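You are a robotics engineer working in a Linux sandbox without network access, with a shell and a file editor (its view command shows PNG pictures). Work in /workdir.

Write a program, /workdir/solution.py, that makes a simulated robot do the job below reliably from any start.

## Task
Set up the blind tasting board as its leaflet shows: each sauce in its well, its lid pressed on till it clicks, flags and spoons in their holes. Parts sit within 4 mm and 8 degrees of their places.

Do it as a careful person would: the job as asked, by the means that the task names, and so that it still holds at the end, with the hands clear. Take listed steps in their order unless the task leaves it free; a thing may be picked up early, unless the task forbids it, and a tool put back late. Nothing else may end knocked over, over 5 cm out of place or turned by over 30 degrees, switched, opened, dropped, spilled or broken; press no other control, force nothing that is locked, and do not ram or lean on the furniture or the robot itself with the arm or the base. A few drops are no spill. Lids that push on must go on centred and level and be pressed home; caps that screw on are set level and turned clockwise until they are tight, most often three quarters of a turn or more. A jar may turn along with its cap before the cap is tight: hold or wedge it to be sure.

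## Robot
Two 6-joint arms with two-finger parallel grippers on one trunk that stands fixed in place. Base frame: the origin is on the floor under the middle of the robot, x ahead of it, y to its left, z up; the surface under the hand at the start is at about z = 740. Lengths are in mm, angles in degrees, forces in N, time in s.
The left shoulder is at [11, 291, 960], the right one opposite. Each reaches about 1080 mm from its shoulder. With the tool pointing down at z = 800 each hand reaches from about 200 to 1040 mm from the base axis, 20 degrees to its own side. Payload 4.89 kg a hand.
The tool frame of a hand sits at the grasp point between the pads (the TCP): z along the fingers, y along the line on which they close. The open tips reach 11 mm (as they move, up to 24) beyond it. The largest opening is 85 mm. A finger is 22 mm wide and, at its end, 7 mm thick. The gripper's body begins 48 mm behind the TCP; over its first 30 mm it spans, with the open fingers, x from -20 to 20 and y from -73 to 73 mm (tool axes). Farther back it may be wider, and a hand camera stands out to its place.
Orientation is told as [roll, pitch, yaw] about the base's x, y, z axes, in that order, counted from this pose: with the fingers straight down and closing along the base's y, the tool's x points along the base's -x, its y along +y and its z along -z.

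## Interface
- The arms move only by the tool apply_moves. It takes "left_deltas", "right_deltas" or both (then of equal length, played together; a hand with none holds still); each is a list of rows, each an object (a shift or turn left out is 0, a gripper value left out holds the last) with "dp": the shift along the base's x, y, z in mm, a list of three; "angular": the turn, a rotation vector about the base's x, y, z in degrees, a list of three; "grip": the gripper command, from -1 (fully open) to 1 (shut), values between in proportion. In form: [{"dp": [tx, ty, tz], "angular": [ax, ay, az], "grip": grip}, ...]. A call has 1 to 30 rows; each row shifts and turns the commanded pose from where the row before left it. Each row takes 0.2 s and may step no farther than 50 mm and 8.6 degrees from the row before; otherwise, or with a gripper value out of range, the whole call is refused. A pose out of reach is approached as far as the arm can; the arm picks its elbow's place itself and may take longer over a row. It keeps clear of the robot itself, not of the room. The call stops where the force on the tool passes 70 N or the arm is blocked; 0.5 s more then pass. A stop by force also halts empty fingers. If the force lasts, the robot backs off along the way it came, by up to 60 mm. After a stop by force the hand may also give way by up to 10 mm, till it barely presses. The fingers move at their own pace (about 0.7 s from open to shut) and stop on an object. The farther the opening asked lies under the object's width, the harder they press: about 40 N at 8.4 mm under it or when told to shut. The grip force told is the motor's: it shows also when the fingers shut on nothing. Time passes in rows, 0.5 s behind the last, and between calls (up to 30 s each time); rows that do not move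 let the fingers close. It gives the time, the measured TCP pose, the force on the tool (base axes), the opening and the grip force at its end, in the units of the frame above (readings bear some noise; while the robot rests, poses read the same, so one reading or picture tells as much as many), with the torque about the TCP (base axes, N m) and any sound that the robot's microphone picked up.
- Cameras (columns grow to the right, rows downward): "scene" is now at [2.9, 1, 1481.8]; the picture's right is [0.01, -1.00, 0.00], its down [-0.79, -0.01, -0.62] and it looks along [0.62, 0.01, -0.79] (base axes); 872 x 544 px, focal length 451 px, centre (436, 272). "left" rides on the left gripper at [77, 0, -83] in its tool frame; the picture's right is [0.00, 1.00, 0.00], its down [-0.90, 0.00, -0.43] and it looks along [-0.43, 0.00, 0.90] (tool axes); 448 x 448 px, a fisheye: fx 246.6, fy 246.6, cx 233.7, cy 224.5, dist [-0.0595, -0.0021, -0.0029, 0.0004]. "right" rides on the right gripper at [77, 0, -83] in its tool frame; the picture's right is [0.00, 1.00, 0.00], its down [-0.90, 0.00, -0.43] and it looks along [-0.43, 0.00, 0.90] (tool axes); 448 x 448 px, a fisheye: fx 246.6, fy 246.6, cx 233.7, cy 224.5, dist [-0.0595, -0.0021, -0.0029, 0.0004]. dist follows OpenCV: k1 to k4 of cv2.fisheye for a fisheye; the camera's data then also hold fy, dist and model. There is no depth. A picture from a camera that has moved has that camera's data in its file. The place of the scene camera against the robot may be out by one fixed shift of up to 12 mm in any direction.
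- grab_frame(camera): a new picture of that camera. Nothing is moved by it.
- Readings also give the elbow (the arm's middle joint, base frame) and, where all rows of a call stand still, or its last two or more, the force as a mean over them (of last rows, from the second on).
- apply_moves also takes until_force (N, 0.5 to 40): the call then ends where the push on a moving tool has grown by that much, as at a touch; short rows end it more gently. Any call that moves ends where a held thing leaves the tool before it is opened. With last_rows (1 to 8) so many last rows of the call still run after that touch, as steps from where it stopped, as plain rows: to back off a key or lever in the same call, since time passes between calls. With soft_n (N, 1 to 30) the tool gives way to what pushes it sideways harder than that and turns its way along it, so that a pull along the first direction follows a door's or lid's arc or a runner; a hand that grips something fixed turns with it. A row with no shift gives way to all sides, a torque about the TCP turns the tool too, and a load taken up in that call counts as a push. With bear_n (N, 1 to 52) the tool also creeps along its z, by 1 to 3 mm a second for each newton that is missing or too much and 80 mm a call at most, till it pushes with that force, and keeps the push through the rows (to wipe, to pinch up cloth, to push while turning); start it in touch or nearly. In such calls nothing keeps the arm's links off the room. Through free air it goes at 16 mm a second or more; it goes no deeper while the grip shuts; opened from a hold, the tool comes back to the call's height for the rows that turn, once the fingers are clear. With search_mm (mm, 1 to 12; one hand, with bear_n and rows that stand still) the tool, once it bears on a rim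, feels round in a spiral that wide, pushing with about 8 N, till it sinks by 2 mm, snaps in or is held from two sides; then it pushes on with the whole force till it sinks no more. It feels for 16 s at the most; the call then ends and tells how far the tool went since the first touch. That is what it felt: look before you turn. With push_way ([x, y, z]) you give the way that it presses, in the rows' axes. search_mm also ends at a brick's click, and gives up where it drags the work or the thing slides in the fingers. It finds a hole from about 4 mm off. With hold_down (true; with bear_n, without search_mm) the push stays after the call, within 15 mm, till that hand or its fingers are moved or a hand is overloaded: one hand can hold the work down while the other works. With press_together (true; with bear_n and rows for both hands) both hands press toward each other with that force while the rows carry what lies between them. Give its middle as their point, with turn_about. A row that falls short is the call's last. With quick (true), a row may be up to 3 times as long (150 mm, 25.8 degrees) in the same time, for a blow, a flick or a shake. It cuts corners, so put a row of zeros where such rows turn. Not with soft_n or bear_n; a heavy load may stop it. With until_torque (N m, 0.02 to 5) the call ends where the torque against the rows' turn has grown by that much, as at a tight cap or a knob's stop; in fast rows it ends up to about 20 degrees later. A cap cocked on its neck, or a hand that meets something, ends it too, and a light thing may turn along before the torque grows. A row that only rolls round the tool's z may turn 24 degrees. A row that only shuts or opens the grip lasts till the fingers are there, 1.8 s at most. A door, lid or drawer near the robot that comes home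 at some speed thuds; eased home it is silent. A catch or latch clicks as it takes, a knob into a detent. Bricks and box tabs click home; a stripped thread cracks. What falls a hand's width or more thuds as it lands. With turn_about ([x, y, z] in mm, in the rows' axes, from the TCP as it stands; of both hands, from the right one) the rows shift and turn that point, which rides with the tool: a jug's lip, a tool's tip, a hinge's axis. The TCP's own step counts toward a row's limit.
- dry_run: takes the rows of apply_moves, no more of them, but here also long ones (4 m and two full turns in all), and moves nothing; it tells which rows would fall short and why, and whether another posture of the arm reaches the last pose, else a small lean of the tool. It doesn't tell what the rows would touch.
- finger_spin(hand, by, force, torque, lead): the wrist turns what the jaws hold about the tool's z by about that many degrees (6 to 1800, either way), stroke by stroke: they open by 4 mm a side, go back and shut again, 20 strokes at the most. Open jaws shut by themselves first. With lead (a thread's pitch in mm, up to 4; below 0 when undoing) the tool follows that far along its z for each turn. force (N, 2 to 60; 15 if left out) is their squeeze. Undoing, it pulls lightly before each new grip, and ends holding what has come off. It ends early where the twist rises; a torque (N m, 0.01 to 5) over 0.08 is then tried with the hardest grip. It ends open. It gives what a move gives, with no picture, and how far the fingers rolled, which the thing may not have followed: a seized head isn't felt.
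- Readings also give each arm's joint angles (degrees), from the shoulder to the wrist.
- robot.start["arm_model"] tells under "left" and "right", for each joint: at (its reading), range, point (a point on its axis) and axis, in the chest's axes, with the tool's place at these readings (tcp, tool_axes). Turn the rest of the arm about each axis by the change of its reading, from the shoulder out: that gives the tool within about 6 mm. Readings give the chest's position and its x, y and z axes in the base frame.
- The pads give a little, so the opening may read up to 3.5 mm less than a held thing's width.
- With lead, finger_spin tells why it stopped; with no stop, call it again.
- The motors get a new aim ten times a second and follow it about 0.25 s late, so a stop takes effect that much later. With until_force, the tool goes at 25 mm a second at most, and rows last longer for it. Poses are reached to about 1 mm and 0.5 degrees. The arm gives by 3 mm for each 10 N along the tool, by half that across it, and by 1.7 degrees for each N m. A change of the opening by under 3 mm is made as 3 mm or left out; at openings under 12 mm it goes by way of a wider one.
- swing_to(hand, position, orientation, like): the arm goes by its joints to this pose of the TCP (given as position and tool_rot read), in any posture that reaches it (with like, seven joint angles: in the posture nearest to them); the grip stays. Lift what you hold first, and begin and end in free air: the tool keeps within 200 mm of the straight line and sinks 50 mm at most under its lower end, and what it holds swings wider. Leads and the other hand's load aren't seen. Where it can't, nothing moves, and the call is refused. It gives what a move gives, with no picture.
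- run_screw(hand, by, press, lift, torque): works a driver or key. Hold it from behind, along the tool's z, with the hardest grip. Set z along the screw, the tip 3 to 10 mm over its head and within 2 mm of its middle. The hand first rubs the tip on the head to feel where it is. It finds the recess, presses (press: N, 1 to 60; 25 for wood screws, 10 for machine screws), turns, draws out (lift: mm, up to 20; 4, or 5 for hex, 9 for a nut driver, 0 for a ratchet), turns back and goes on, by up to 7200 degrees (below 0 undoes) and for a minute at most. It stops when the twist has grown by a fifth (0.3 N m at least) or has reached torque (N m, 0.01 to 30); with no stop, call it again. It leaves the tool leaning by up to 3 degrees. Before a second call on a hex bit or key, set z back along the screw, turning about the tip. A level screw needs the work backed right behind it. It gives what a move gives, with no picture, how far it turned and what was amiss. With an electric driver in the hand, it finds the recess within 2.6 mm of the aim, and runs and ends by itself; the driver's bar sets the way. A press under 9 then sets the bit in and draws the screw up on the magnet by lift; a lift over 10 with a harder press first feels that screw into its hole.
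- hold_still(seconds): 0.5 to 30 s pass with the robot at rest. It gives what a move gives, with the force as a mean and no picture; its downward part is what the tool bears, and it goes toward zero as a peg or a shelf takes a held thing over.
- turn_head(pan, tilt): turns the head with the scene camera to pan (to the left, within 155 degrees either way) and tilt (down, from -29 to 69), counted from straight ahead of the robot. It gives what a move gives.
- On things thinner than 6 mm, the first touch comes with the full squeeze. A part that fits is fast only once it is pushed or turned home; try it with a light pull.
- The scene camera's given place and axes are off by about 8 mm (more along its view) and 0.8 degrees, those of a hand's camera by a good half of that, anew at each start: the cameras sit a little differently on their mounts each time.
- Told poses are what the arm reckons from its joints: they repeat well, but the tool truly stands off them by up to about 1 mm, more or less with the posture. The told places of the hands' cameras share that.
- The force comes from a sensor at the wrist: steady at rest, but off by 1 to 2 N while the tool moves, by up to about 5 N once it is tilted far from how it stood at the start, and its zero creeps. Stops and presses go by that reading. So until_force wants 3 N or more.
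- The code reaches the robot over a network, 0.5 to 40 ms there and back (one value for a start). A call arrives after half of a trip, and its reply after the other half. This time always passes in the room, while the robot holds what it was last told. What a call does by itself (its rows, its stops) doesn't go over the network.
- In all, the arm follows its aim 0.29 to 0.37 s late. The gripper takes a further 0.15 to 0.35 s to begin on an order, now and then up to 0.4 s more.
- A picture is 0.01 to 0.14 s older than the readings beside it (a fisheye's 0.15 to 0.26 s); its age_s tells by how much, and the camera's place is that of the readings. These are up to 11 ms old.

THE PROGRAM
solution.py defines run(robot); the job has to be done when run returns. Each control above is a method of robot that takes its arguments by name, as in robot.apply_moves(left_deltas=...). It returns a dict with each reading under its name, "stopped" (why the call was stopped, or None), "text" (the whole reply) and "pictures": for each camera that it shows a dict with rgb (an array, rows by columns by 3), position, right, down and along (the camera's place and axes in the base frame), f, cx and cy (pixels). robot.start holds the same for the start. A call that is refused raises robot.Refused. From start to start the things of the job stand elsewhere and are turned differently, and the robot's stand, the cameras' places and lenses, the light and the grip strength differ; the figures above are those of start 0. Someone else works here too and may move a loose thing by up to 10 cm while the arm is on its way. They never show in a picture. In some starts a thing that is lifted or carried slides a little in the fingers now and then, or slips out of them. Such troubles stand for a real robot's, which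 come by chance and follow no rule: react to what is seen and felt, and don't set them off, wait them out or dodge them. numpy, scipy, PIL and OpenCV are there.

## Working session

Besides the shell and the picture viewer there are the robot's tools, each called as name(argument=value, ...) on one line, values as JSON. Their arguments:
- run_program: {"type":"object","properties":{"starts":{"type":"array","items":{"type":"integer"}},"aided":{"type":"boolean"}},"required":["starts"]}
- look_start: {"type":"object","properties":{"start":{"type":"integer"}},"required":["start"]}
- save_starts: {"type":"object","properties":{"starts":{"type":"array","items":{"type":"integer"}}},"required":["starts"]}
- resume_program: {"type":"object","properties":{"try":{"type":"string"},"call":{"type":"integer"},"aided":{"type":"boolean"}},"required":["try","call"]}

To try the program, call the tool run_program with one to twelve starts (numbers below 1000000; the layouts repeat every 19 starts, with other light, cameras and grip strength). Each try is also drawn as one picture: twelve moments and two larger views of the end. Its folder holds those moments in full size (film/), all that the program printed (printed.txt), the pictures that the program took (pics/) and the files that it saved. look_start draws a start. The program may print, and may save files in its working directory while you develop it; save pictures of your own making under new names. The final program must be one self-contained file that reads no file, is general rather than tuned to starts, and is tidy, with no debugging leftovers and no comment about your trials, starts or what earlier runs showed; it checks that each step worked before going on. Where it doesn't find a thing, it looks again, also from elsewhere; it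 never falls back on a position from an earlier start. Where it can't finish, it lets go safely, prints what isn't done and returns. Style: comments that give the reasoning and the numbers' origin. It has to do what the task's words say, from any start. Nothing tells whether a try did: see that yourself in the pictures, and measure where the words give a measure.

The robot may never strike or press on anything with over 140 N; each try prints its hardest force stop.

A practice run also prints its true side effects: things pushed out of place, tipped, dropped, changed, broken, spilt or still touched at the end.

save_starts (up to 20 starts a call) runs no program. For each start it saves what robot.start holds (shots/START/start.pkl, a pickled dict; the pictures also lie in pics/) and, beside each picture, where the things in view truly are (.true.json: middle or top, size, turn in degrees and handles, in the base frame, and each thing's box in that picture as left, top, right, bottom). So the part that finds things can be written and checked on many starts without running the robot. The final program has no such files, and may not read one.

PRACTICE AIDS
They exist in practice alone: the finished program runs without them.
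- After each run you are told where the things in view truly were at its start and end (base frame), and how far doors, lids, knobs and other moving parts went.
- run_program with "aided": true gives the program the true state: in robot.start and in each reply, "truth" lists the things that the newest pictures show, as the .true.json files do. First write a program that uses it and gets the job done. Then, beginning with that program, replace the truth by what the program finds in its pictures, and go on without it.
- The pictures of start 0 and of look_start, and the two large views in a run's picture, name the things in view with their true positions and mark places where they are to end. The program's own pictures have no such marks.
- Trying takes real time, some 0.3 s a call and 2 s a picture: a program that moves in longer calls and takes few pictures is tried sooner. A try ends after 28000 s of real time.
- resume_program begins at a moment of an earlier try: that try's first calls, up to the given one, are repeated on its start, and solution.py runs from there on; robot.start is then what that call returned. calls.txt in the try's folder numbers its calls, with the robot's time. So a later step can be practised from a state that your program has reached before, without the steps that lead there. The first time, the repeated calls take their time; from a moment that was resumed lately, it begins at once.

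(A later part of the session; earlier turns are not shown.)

View /workdir/dev/scenes0.png

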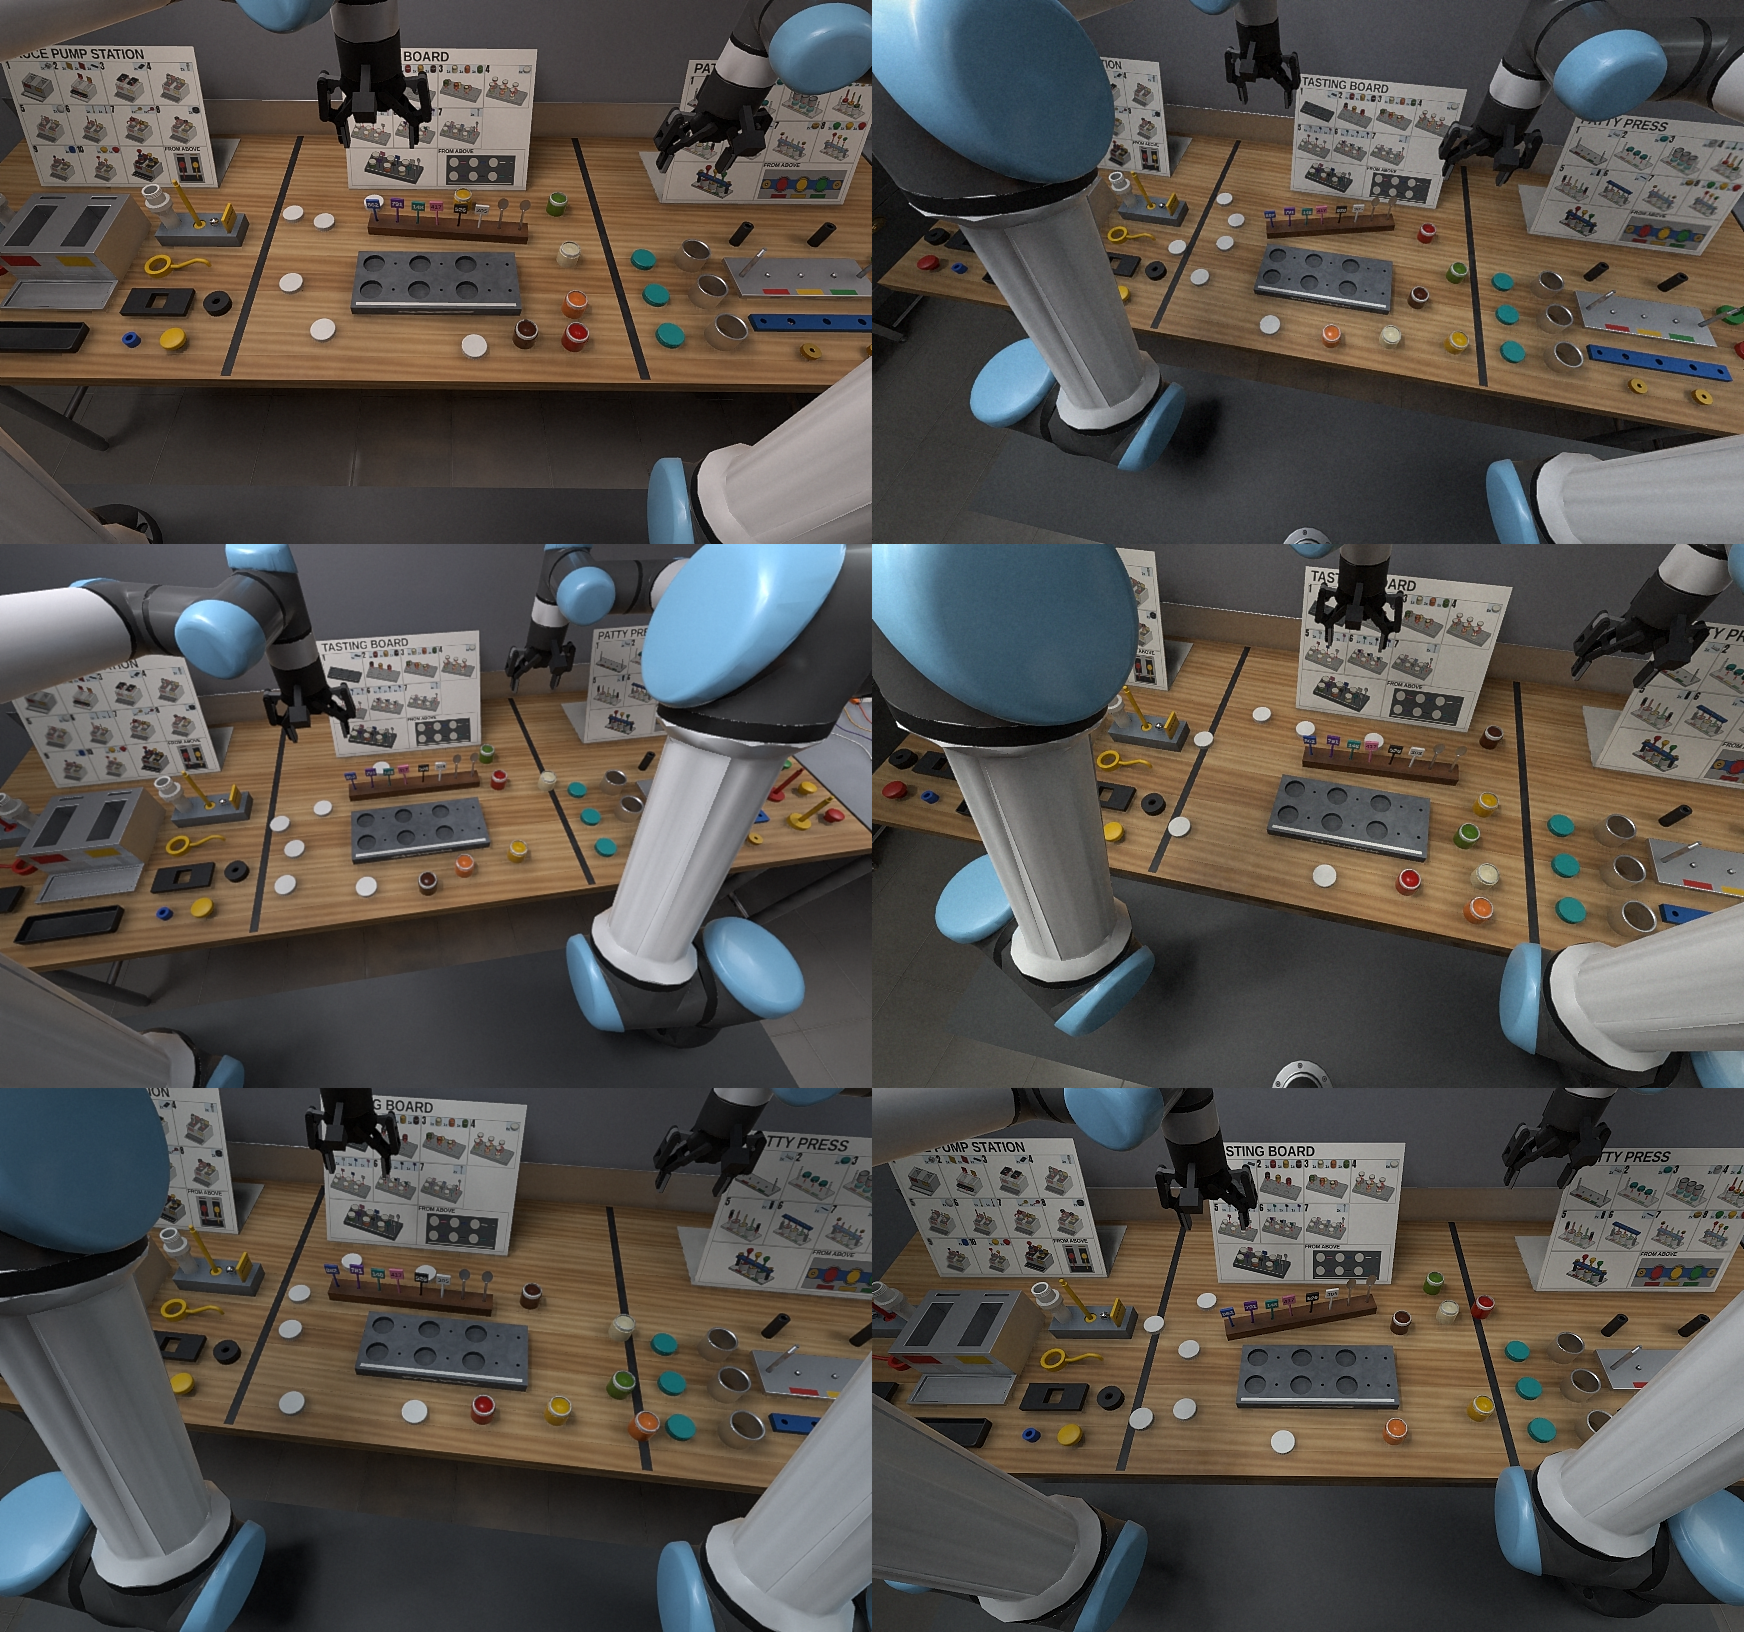

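View /workdir/dev/leaf1.png

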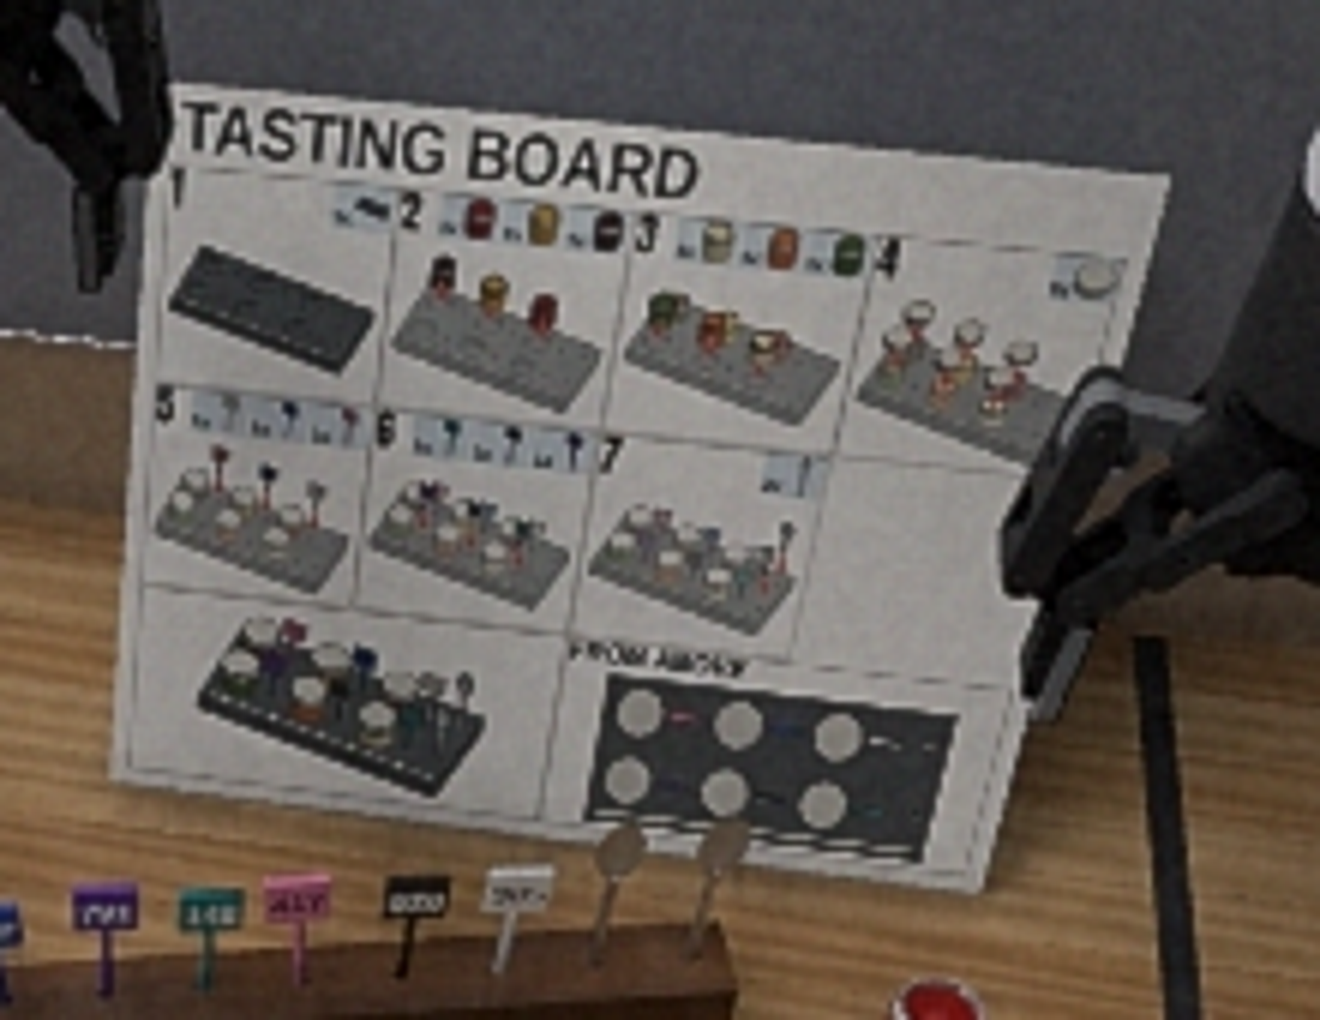

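View /workdir/dev/scenes1.png

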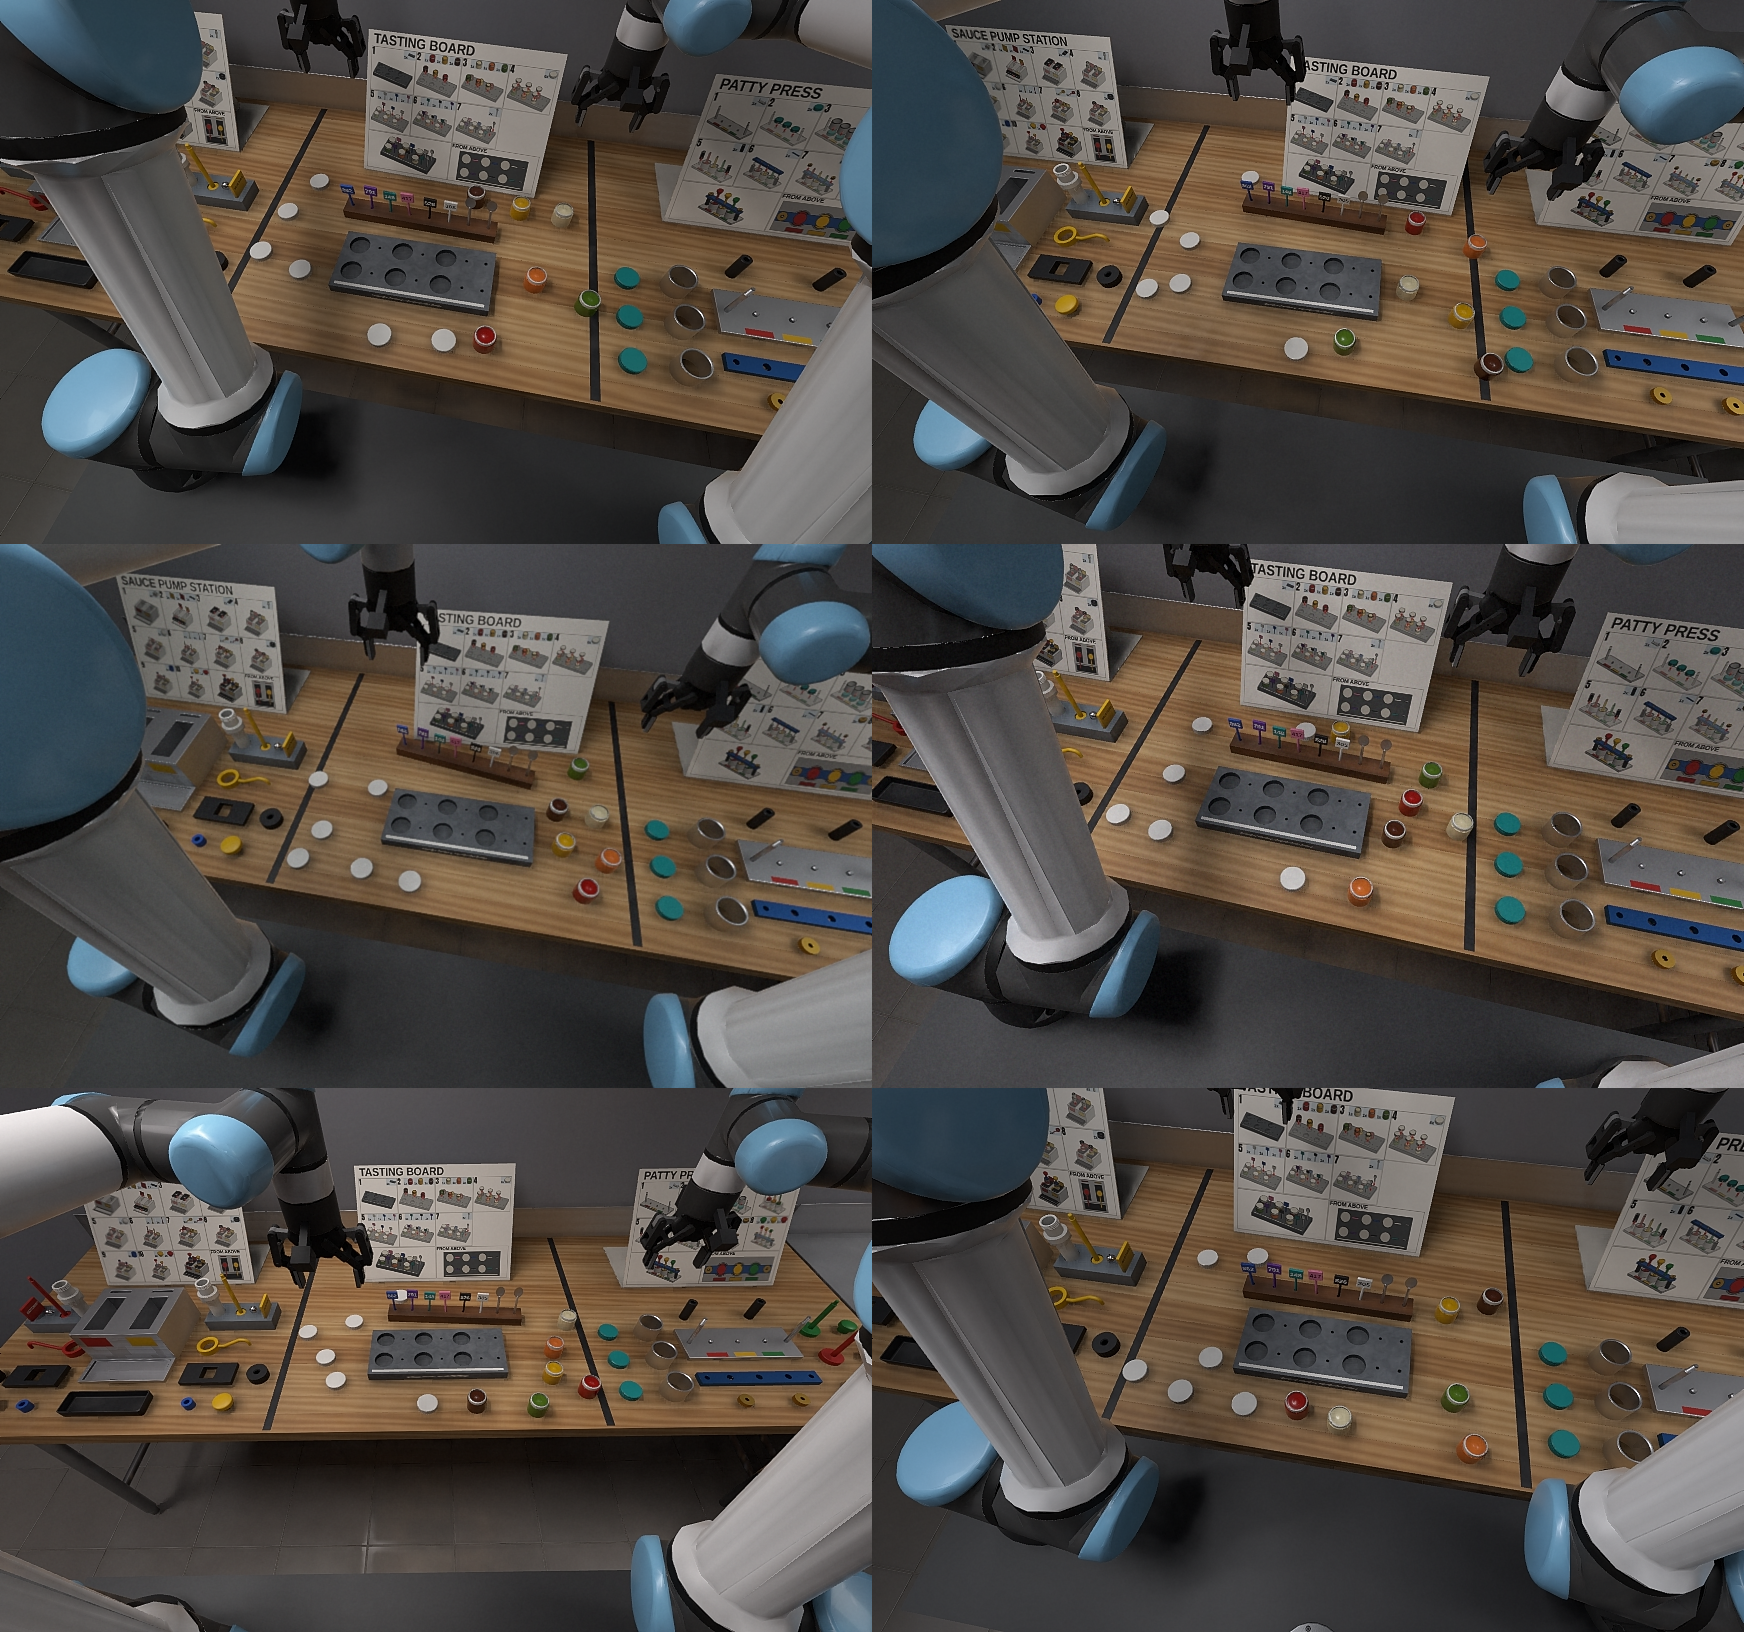

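View /workdir/dev/scenes2.png

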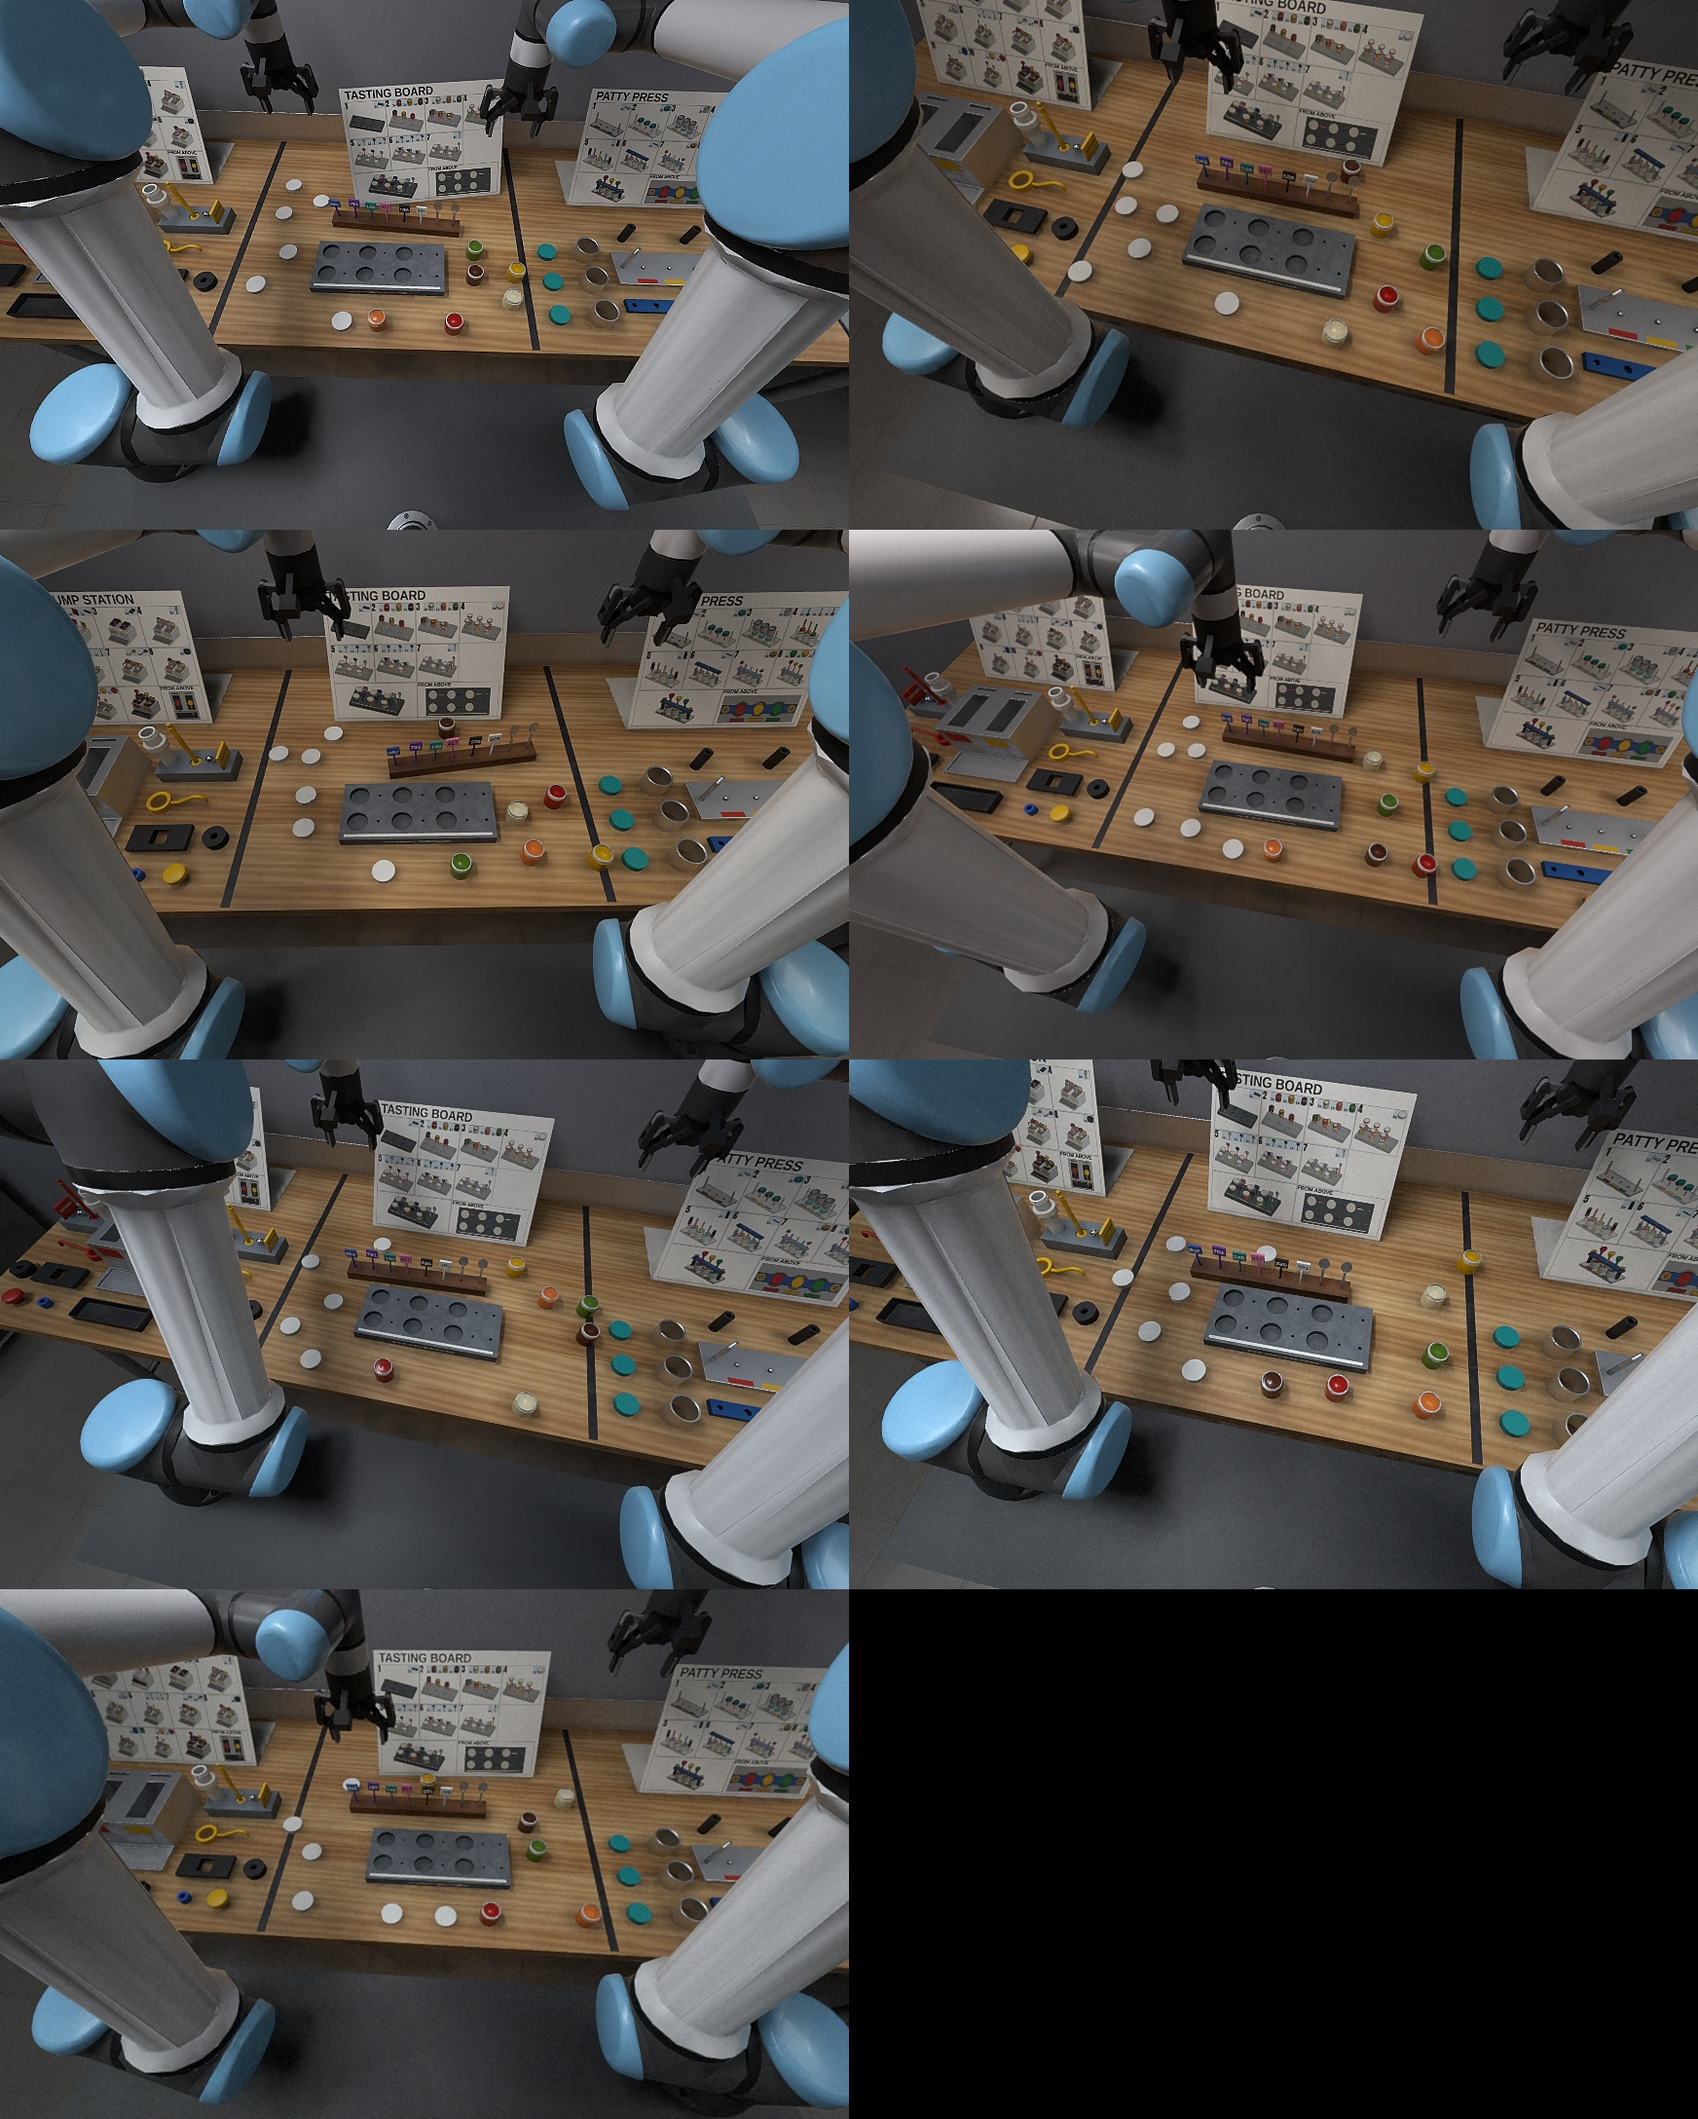

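```bash
cd /workdir; cat > dev/leafcmp.py <<'E'
import cv2,numpy as np
ref=cv2.imread('shots/6/pics/000_scene.png')
src=np.float32([[370,29],[567,54],[534,198],[364,166]])
dst=np.float32([[0,0],[440,0],[440,340],[0,340]])
H0=cv2.getPerspectiveTransform(src,dst)
R=cv2.warpPerspective(ref,H0,(440,340),flags=cv2.INTER_CUBIC)
sift=cv2.SIFT_create()
k0,d0=sift.detectAndCompute(R,None)
tiles=[]
for s in range(19):
    im=cv2.imread(f'shots/{s}/pics/000_scene.png')
    big=cv2.resize(im[:260,250:680],None,fx=2.5,fy=2.5,interpolation=cv2.INTER_CUBIC)
    k,d=sift.detectAndCompute(big,None)
    m=[a for a,b in cv2.BFMatcher().knnMatch(d0,d,k=2) if a.distance<0.8*b.distance]
    H,inl=cv2.findHomography(np.float32([k[a.trainIdx].pt for a in m]),np.float32([k0[a.queryIdx].pt for a in m]),cv2.RANSAC,3)
    W=cv2.warpPerspective(big,H,(440,340),flags=cv2.INTER_CUBIC)
    W=np.clip(W*(220/np.percentile(W,90,axis=(0,1))),0,255).astype(np.uint8)
    cv2.putText(W,str(s),(380,25),0,0.8,(0,0,255),2)
    tiles.append(W)
tiles.append(np.median(np.array(tiles),axis=0).astype(np.uint8))
cv2.imwrite('dev/leaflets.png',np.vstack([np.hstack(tiles[i*4:i*4+4]) for i in range(5)]))
E
python3 dev/leafcmp.py
```

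```text
(no output)
```

View /workdir/dev/leaflets.png

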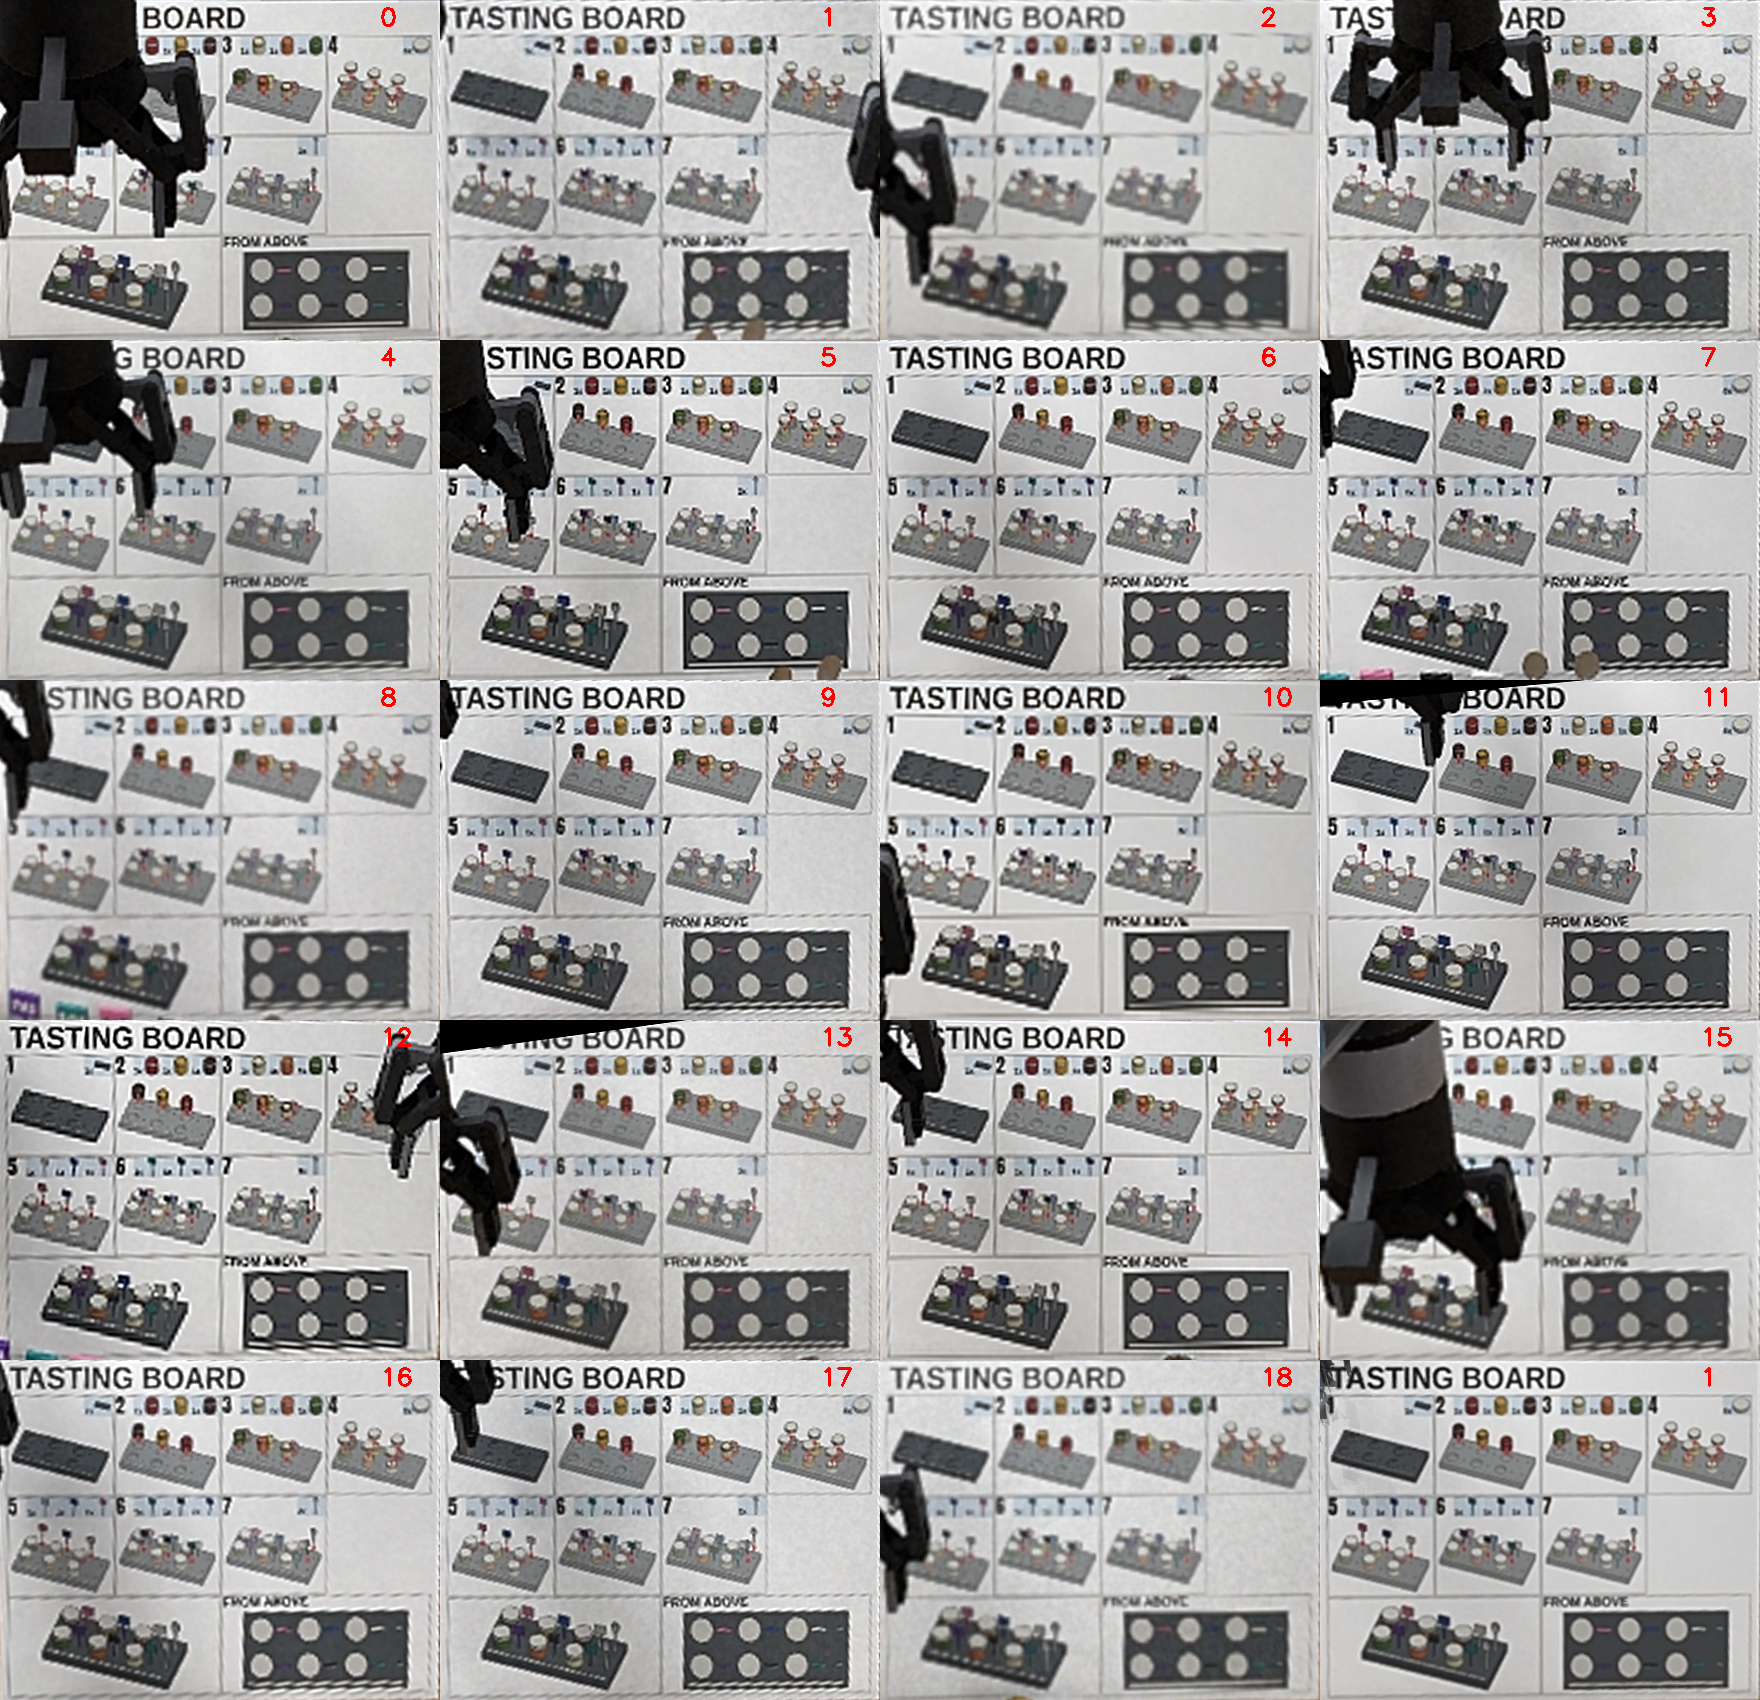

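```bash
cd /workdir; cat > dev/explib.py <<'E'
import numpy as np, pickle, time
from scipy.spatial.transform import Rotation as Rot
from PIL import Image
class H:
    def __init__(s,robot):
        s.r=robot; s.last=robot.start; s.n=0; s.log=[]
    def pose(s,h):
        return np.array(s.last[h+'_position'],float), Rot.from_euler('xyz',s.last[h+'_tool_rot'],degrees=True)
    def goto(s,h,p,rpy=None,grip=None,step=40,**kw):
        p0,R0=s.pose(h)
        R1=R0 if rpy is None else Rot.from_euler('xyz',rpy,degrees=True)
        rv=(R1*R0.inv()).as_rotvec(degrees=True); d=np.array(p)-p0
        n=int(max(1,np.ceil(np.linalg.norm(d)/step),np.ceil(np.linalg.norm(rv)/8)))
        row={'dp':list(d/n),'angular':list(rv/n)}
        if grip is not None: row['grip']=grip
        while n>0:
            k=min(n,30); n-=k
            s.last=s.r.apply_moves(**{h+'_deltas':[row]*k},**kw)
        print('goto',h,np.round(p,1),rpy,'->',s.last[h+'_position'],s.last[h+'_tool_rot'],s.last[h+'_force'],s.last[h+'_finger_gap'],s.last[h+'_gripper_force'],s.last['stopped'],s.last['clock'],list(s.last.get('pictures',{}).keys()))
        return s.last
    def pic(s,c,name):
        r=s.r.grab_frame(camera=c)
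        p=r['pictures'][c]
        s.log.append((name,c,p,{k:v for k,v in s.last.items() if k!='pictures'},r.get('truth')))
        pickle.dump(s.log,open('log.pkl','wb'))
        Image.fromarray(p['rgb']).save(f'x_{name}.png')
        return r
E
cat dev/explib.py > solution.py; cat >> solution.py <<'E'
def run(robot):
    h=H(robot)
    print(robot.start.keys())
    print(robot.start.get('truth'))
    r=h.goto('left',[450,420,1050],[0,0,0])
    print(r.keys()); print(r['text'])
    h.goto('right',[560,-20,960],[0,0,0]); r=h.pic('right','board_hi'); print(r.keys()); print(r['text'])
    h.goto('right',[560,-20,860],[0,0,0]); h.pic('right','board_mid')
    h.goto('right',[560,-80,800],[0,0,0]); h.pic('right','board_lo1')
    h.goto('right',[560,80,800],[0,0,0]); h.pic('right','board_lo2')
    h.goto('right',[560,80,900],[0,0,0])
    h.goto('right',[690,80,880],[0,0,0]); h.pic('right','rack1')
    h.goto('right',[690,-120,890],[0,0,0]); h.pic('right','rack2')
    h.goto('right',[690,-129,890],[0,0,90]); h.pic('right','rack3')
    h.goto('right',[700,45,860],[0,0,90]); h.pic('right','rack4')
    h.goto('right',[700,0,930],[0,0,0])
    h.goto('right',[780,60,920],[0,-40,0]); h.pic('right','leaf1')
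    h.goto('right',[780,-80,920],[0,-40,0]); h.pic('right','leaf2')
    h.goto('right',[600,-267,930],[0,0,0])
    h.goto('right',[616,-267,820],[0,0,0]); h.pic('right','jar1')
    h.goto('right',[616,-267,770],[0,0,0]); h.pic('right','jar2')
    h.goto('right',[616,-267,850],[0,0,0])
    h.goto('right',[409,-65,850],[0,0,0])
    h.goto('right',[409,-65,790],[0,0,0]); h.pic('right','lid1')
    h.goto('right',[409,-65,900],[0,0,0])
    h.pic('scene','scene')
E
```

```text
(no output)
```

run_program(starts=[0], aided=true)

```text
start 0: the program ran to its end; ended at 38 s after 34 calls; force stops 0; side effects: none; picture: runs/003_start0/film.png
truly, at the start (base frame, mm): barbecue sauce sample middle [428.0, -156.0, 760.0], turned -122.0 degrees; pink flag middle [696.0, 5.0, 786.0], turned -94.0 degrees; mustard sample middle [775.0, -54.0, 760.0], turned -137.0 degrees; blue flag middle [703.0, 136.0, 786.0], turned -94.0 degrees; ketchup sample middle [423.0, -246.0, 760.0], turned -168.0 degrees; white flag middle [688.0, -87.0, 786.0], turned -94.0 degrees; relish sample middle [764.0, -266.0, 760.0], turned 95.0 degrees; purple flag middle [704.0, 89.0, 786.0], turned -94.0 degrees; burger sauce sample middle [493.0, -257.0, 760.0], turned 111.0 degrees; black flag middle [691.0, -43.0, 786.0], turned -94.0 degrees; mayonnaise sample middle [616.0, -267.0, 760.0], turned 169.0 degrees; teal flag middle [697.0, 45.0, 786.0], turned -94.0 degrees; tasting spoon middle [685.0, -129.0, 798.0], turned -94.0 degrees; tasting spoon middle [682.0, -173.0, 798.0], turned -94.0 degrees; sample lid middle [715.0, 254.0, 746.0], turned -80.0 degrees; sample lid middle [409.0, -65.0, 746.0], turned -96.0 degrees
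truly, at the end (base frame, mm): barbecue sauce sample middle [428.0, -156.0, 760.0], turned -122.0 degrees; pink flag middle [696.0, 5.0, 786.0], turned -94.0 degrees; mustard sample middle [775.0, -54.0, 760.0], turned -137.0 degrees; blue flag middle [703.0, 136.0, 786.0], turned -94.0 degrees; ketchup sample middle [423.0, -246.0, 760.0], turned -168.0 degrees; white flag middle [688.0, -87.0, 786.0], turned -94.0 degrees; relish sample middle [764.0, -266.0, 760.0], turned 95.0 degrees; purple flag middle [704.0, 89.0, 786.0], turned -94.0 degrees; burger sauce sample middle [493.0, -257.0, 760.0], turned 111.0 degrees; black flag middle [691.0, -43.0, 786.0], turned -94.0 degrees; mayonnaise sample middle [616.0, -267.0, 760.0], turned 169.0 degrees; teal flag middle [697.0, 45.0, 786.0], turned -94.0 degrees; tasting spoon middle [685.0, -129.0, 798.0], turned -94.0 degrees; tasting spoon middle [682.0, -173.0, 798.0], turned -94.0 degrees; sample lid middle [715.0, 254.0, 746.0], turned -80.0 degrees; sample lid middle [409.0, -65.0, 746.0], turned -96.0 degrees
 joints allow a turn about the tool's z of: [150.0, -190.0]
chest position: [-0.1, 0.0, 959.8]
chest axes: [[1.0, 0.0001, 0.0], [-0.0001, 1.0, 0.0], [0.0, 0.0, 1.0]]
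head pan, tilt: [0.7, 52.0]
goto right [560 -20 960] [0, 0, 0] -> [560.6, -20.4, 960.0] [0.0, 0.0, 0.0] [-0.3, -0.1, -0.3] 85.2 0.1 None 5.9 []
dict_keys(['stopped', 'text', 'taken', 'truth', 'pictures'])
taken
goto right [560 -20 860] [0, 0, 0] -> [559.7, -19.4, 859.9] [0.0, 0.0, 0.0] [-0.5, -0.1, 0.3] 85.2 0.2 None 8.1 []
goto right [560 -80 800] [0, 0, 0] -> [559.7, -80.4, 800.0] [0.1, 0.0, 0.0] [-0.3, 0.4, 0.4] 85.2 0.1 None 9.4 []
goto right [560  80 800] [0, 0, 0] -> [560.7, 80.4, 800.1] [-0.1, 0.0, 0.0] [0.1, 0.2, -0.2] 85.2 0.0 None 11.3 []
goto right [560  80 900] [0, 0, 0] -> [559.5, 80.4, 900.4] [0.0, 0.0, 0.0] [-0.2, 0.3, -1.2] 85.2 0.0 None 12.6 []
goto right [690  80 880] [0, 0, 0] -> [690.0, 79.7, 879.8] [0.0, 0.1, 0.0] [-0.4, 0.0, -0.3] 85.2 0.0 None 14.0 []
goto right [ 690 -120  890] [0, 0, 0] -> [690.2, -120.1, 890.0] [0.2, -0.1, 0.0] [-0.4, 0.1, -0.3] 85.2 0.1 None 15.8 []
goto right [ 690 -129  890] [0, 0, 90] -> [690.6, -127.8, 889.8] [-0.2, -0.3, 90.0] [-0.1, 0.7, -0.1] 85.2 0.0 None 18.9 []
goto right [700  45 860] [0, 0, 90] -> [699.9, 45.1, 859.7] [-0.1, 0.4, 89.8] [0.0, -0.4, -0.8] 85.2 0.0 None 20.6 []
goto right [700   0 930] [0, 0, 0] -> [700.1, -1.2, 930.4] [-0.2, -0.2, 0.2] [-0.6, 0.1, -0.1] 85.2 0.1 None 23.8 []
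goto right [780  60 920] [0, -40, 0] -> [780.5, 60.2, 919.8] [0.5, -39.9, -0.3] [-0.9, 1.6, 0.9] 85.2 0.1 None 25.5 []
goto right [780 -80 920] [0, -40, 0] -> [779.7, -80.1, 920.8] [-0.1, -40.0, 0.1] [-0.9, 1.3, 1.7] 85.2 0.0 None 27.1 []
goto right [ 600 -267  930] [0, 0, 0] -> [599.5, -266.7, 929.9] [0.1, -0.3, 0.0] [0.2, 0.6, -0.3] 85.2 0.0 None 29.4 []
goto right [ 616 -267  820] [0, 0, 0] -> [615.7, -267.4, 819.9] [0.1, 0.1, 0.1] [-0.4, -0.2, -0.3] 85.2 0.0 None 30.6 []
goto right [ 616 -267  770] [0, 0, 0] -> [616.3, -266.4, 769.5] [-0.4, 0.1, 0.1] [-0.1, -0.1, 0.3] 85.2 0.0 None 31.7 []
goto right [ 616 -267  850] [0, 0, 0] -> [616.1, -267.1, 850.5] [0.1, 0.1, 0.0] [0.2, 0.3, -0.6] 85.2 0.1 None 33.0 []
goto right [409 -65 850] [0, 0, 0] -> [408.6, -64.8, 849.4] [0.0, 0.0, 0.0] [0.1, -0.6, -0.3] 85.2 0.1 None 35.2 []
goto right [409 -65 790] [0, 0, 0] -> [408.9, -65.3, 790.0] [0.1, 0.2, 0.1] [-0.1, -0.1, 0.7] 85.2 0.1 None 36.2 []
goto right [409 -65 900] [0, 0, 0] -> [409.2, -65.4, 900.5] [-0.2, -0.2, 0.1] [0.0, 0.0, -1.1] 85.2 0.1 None 37.6 []
```

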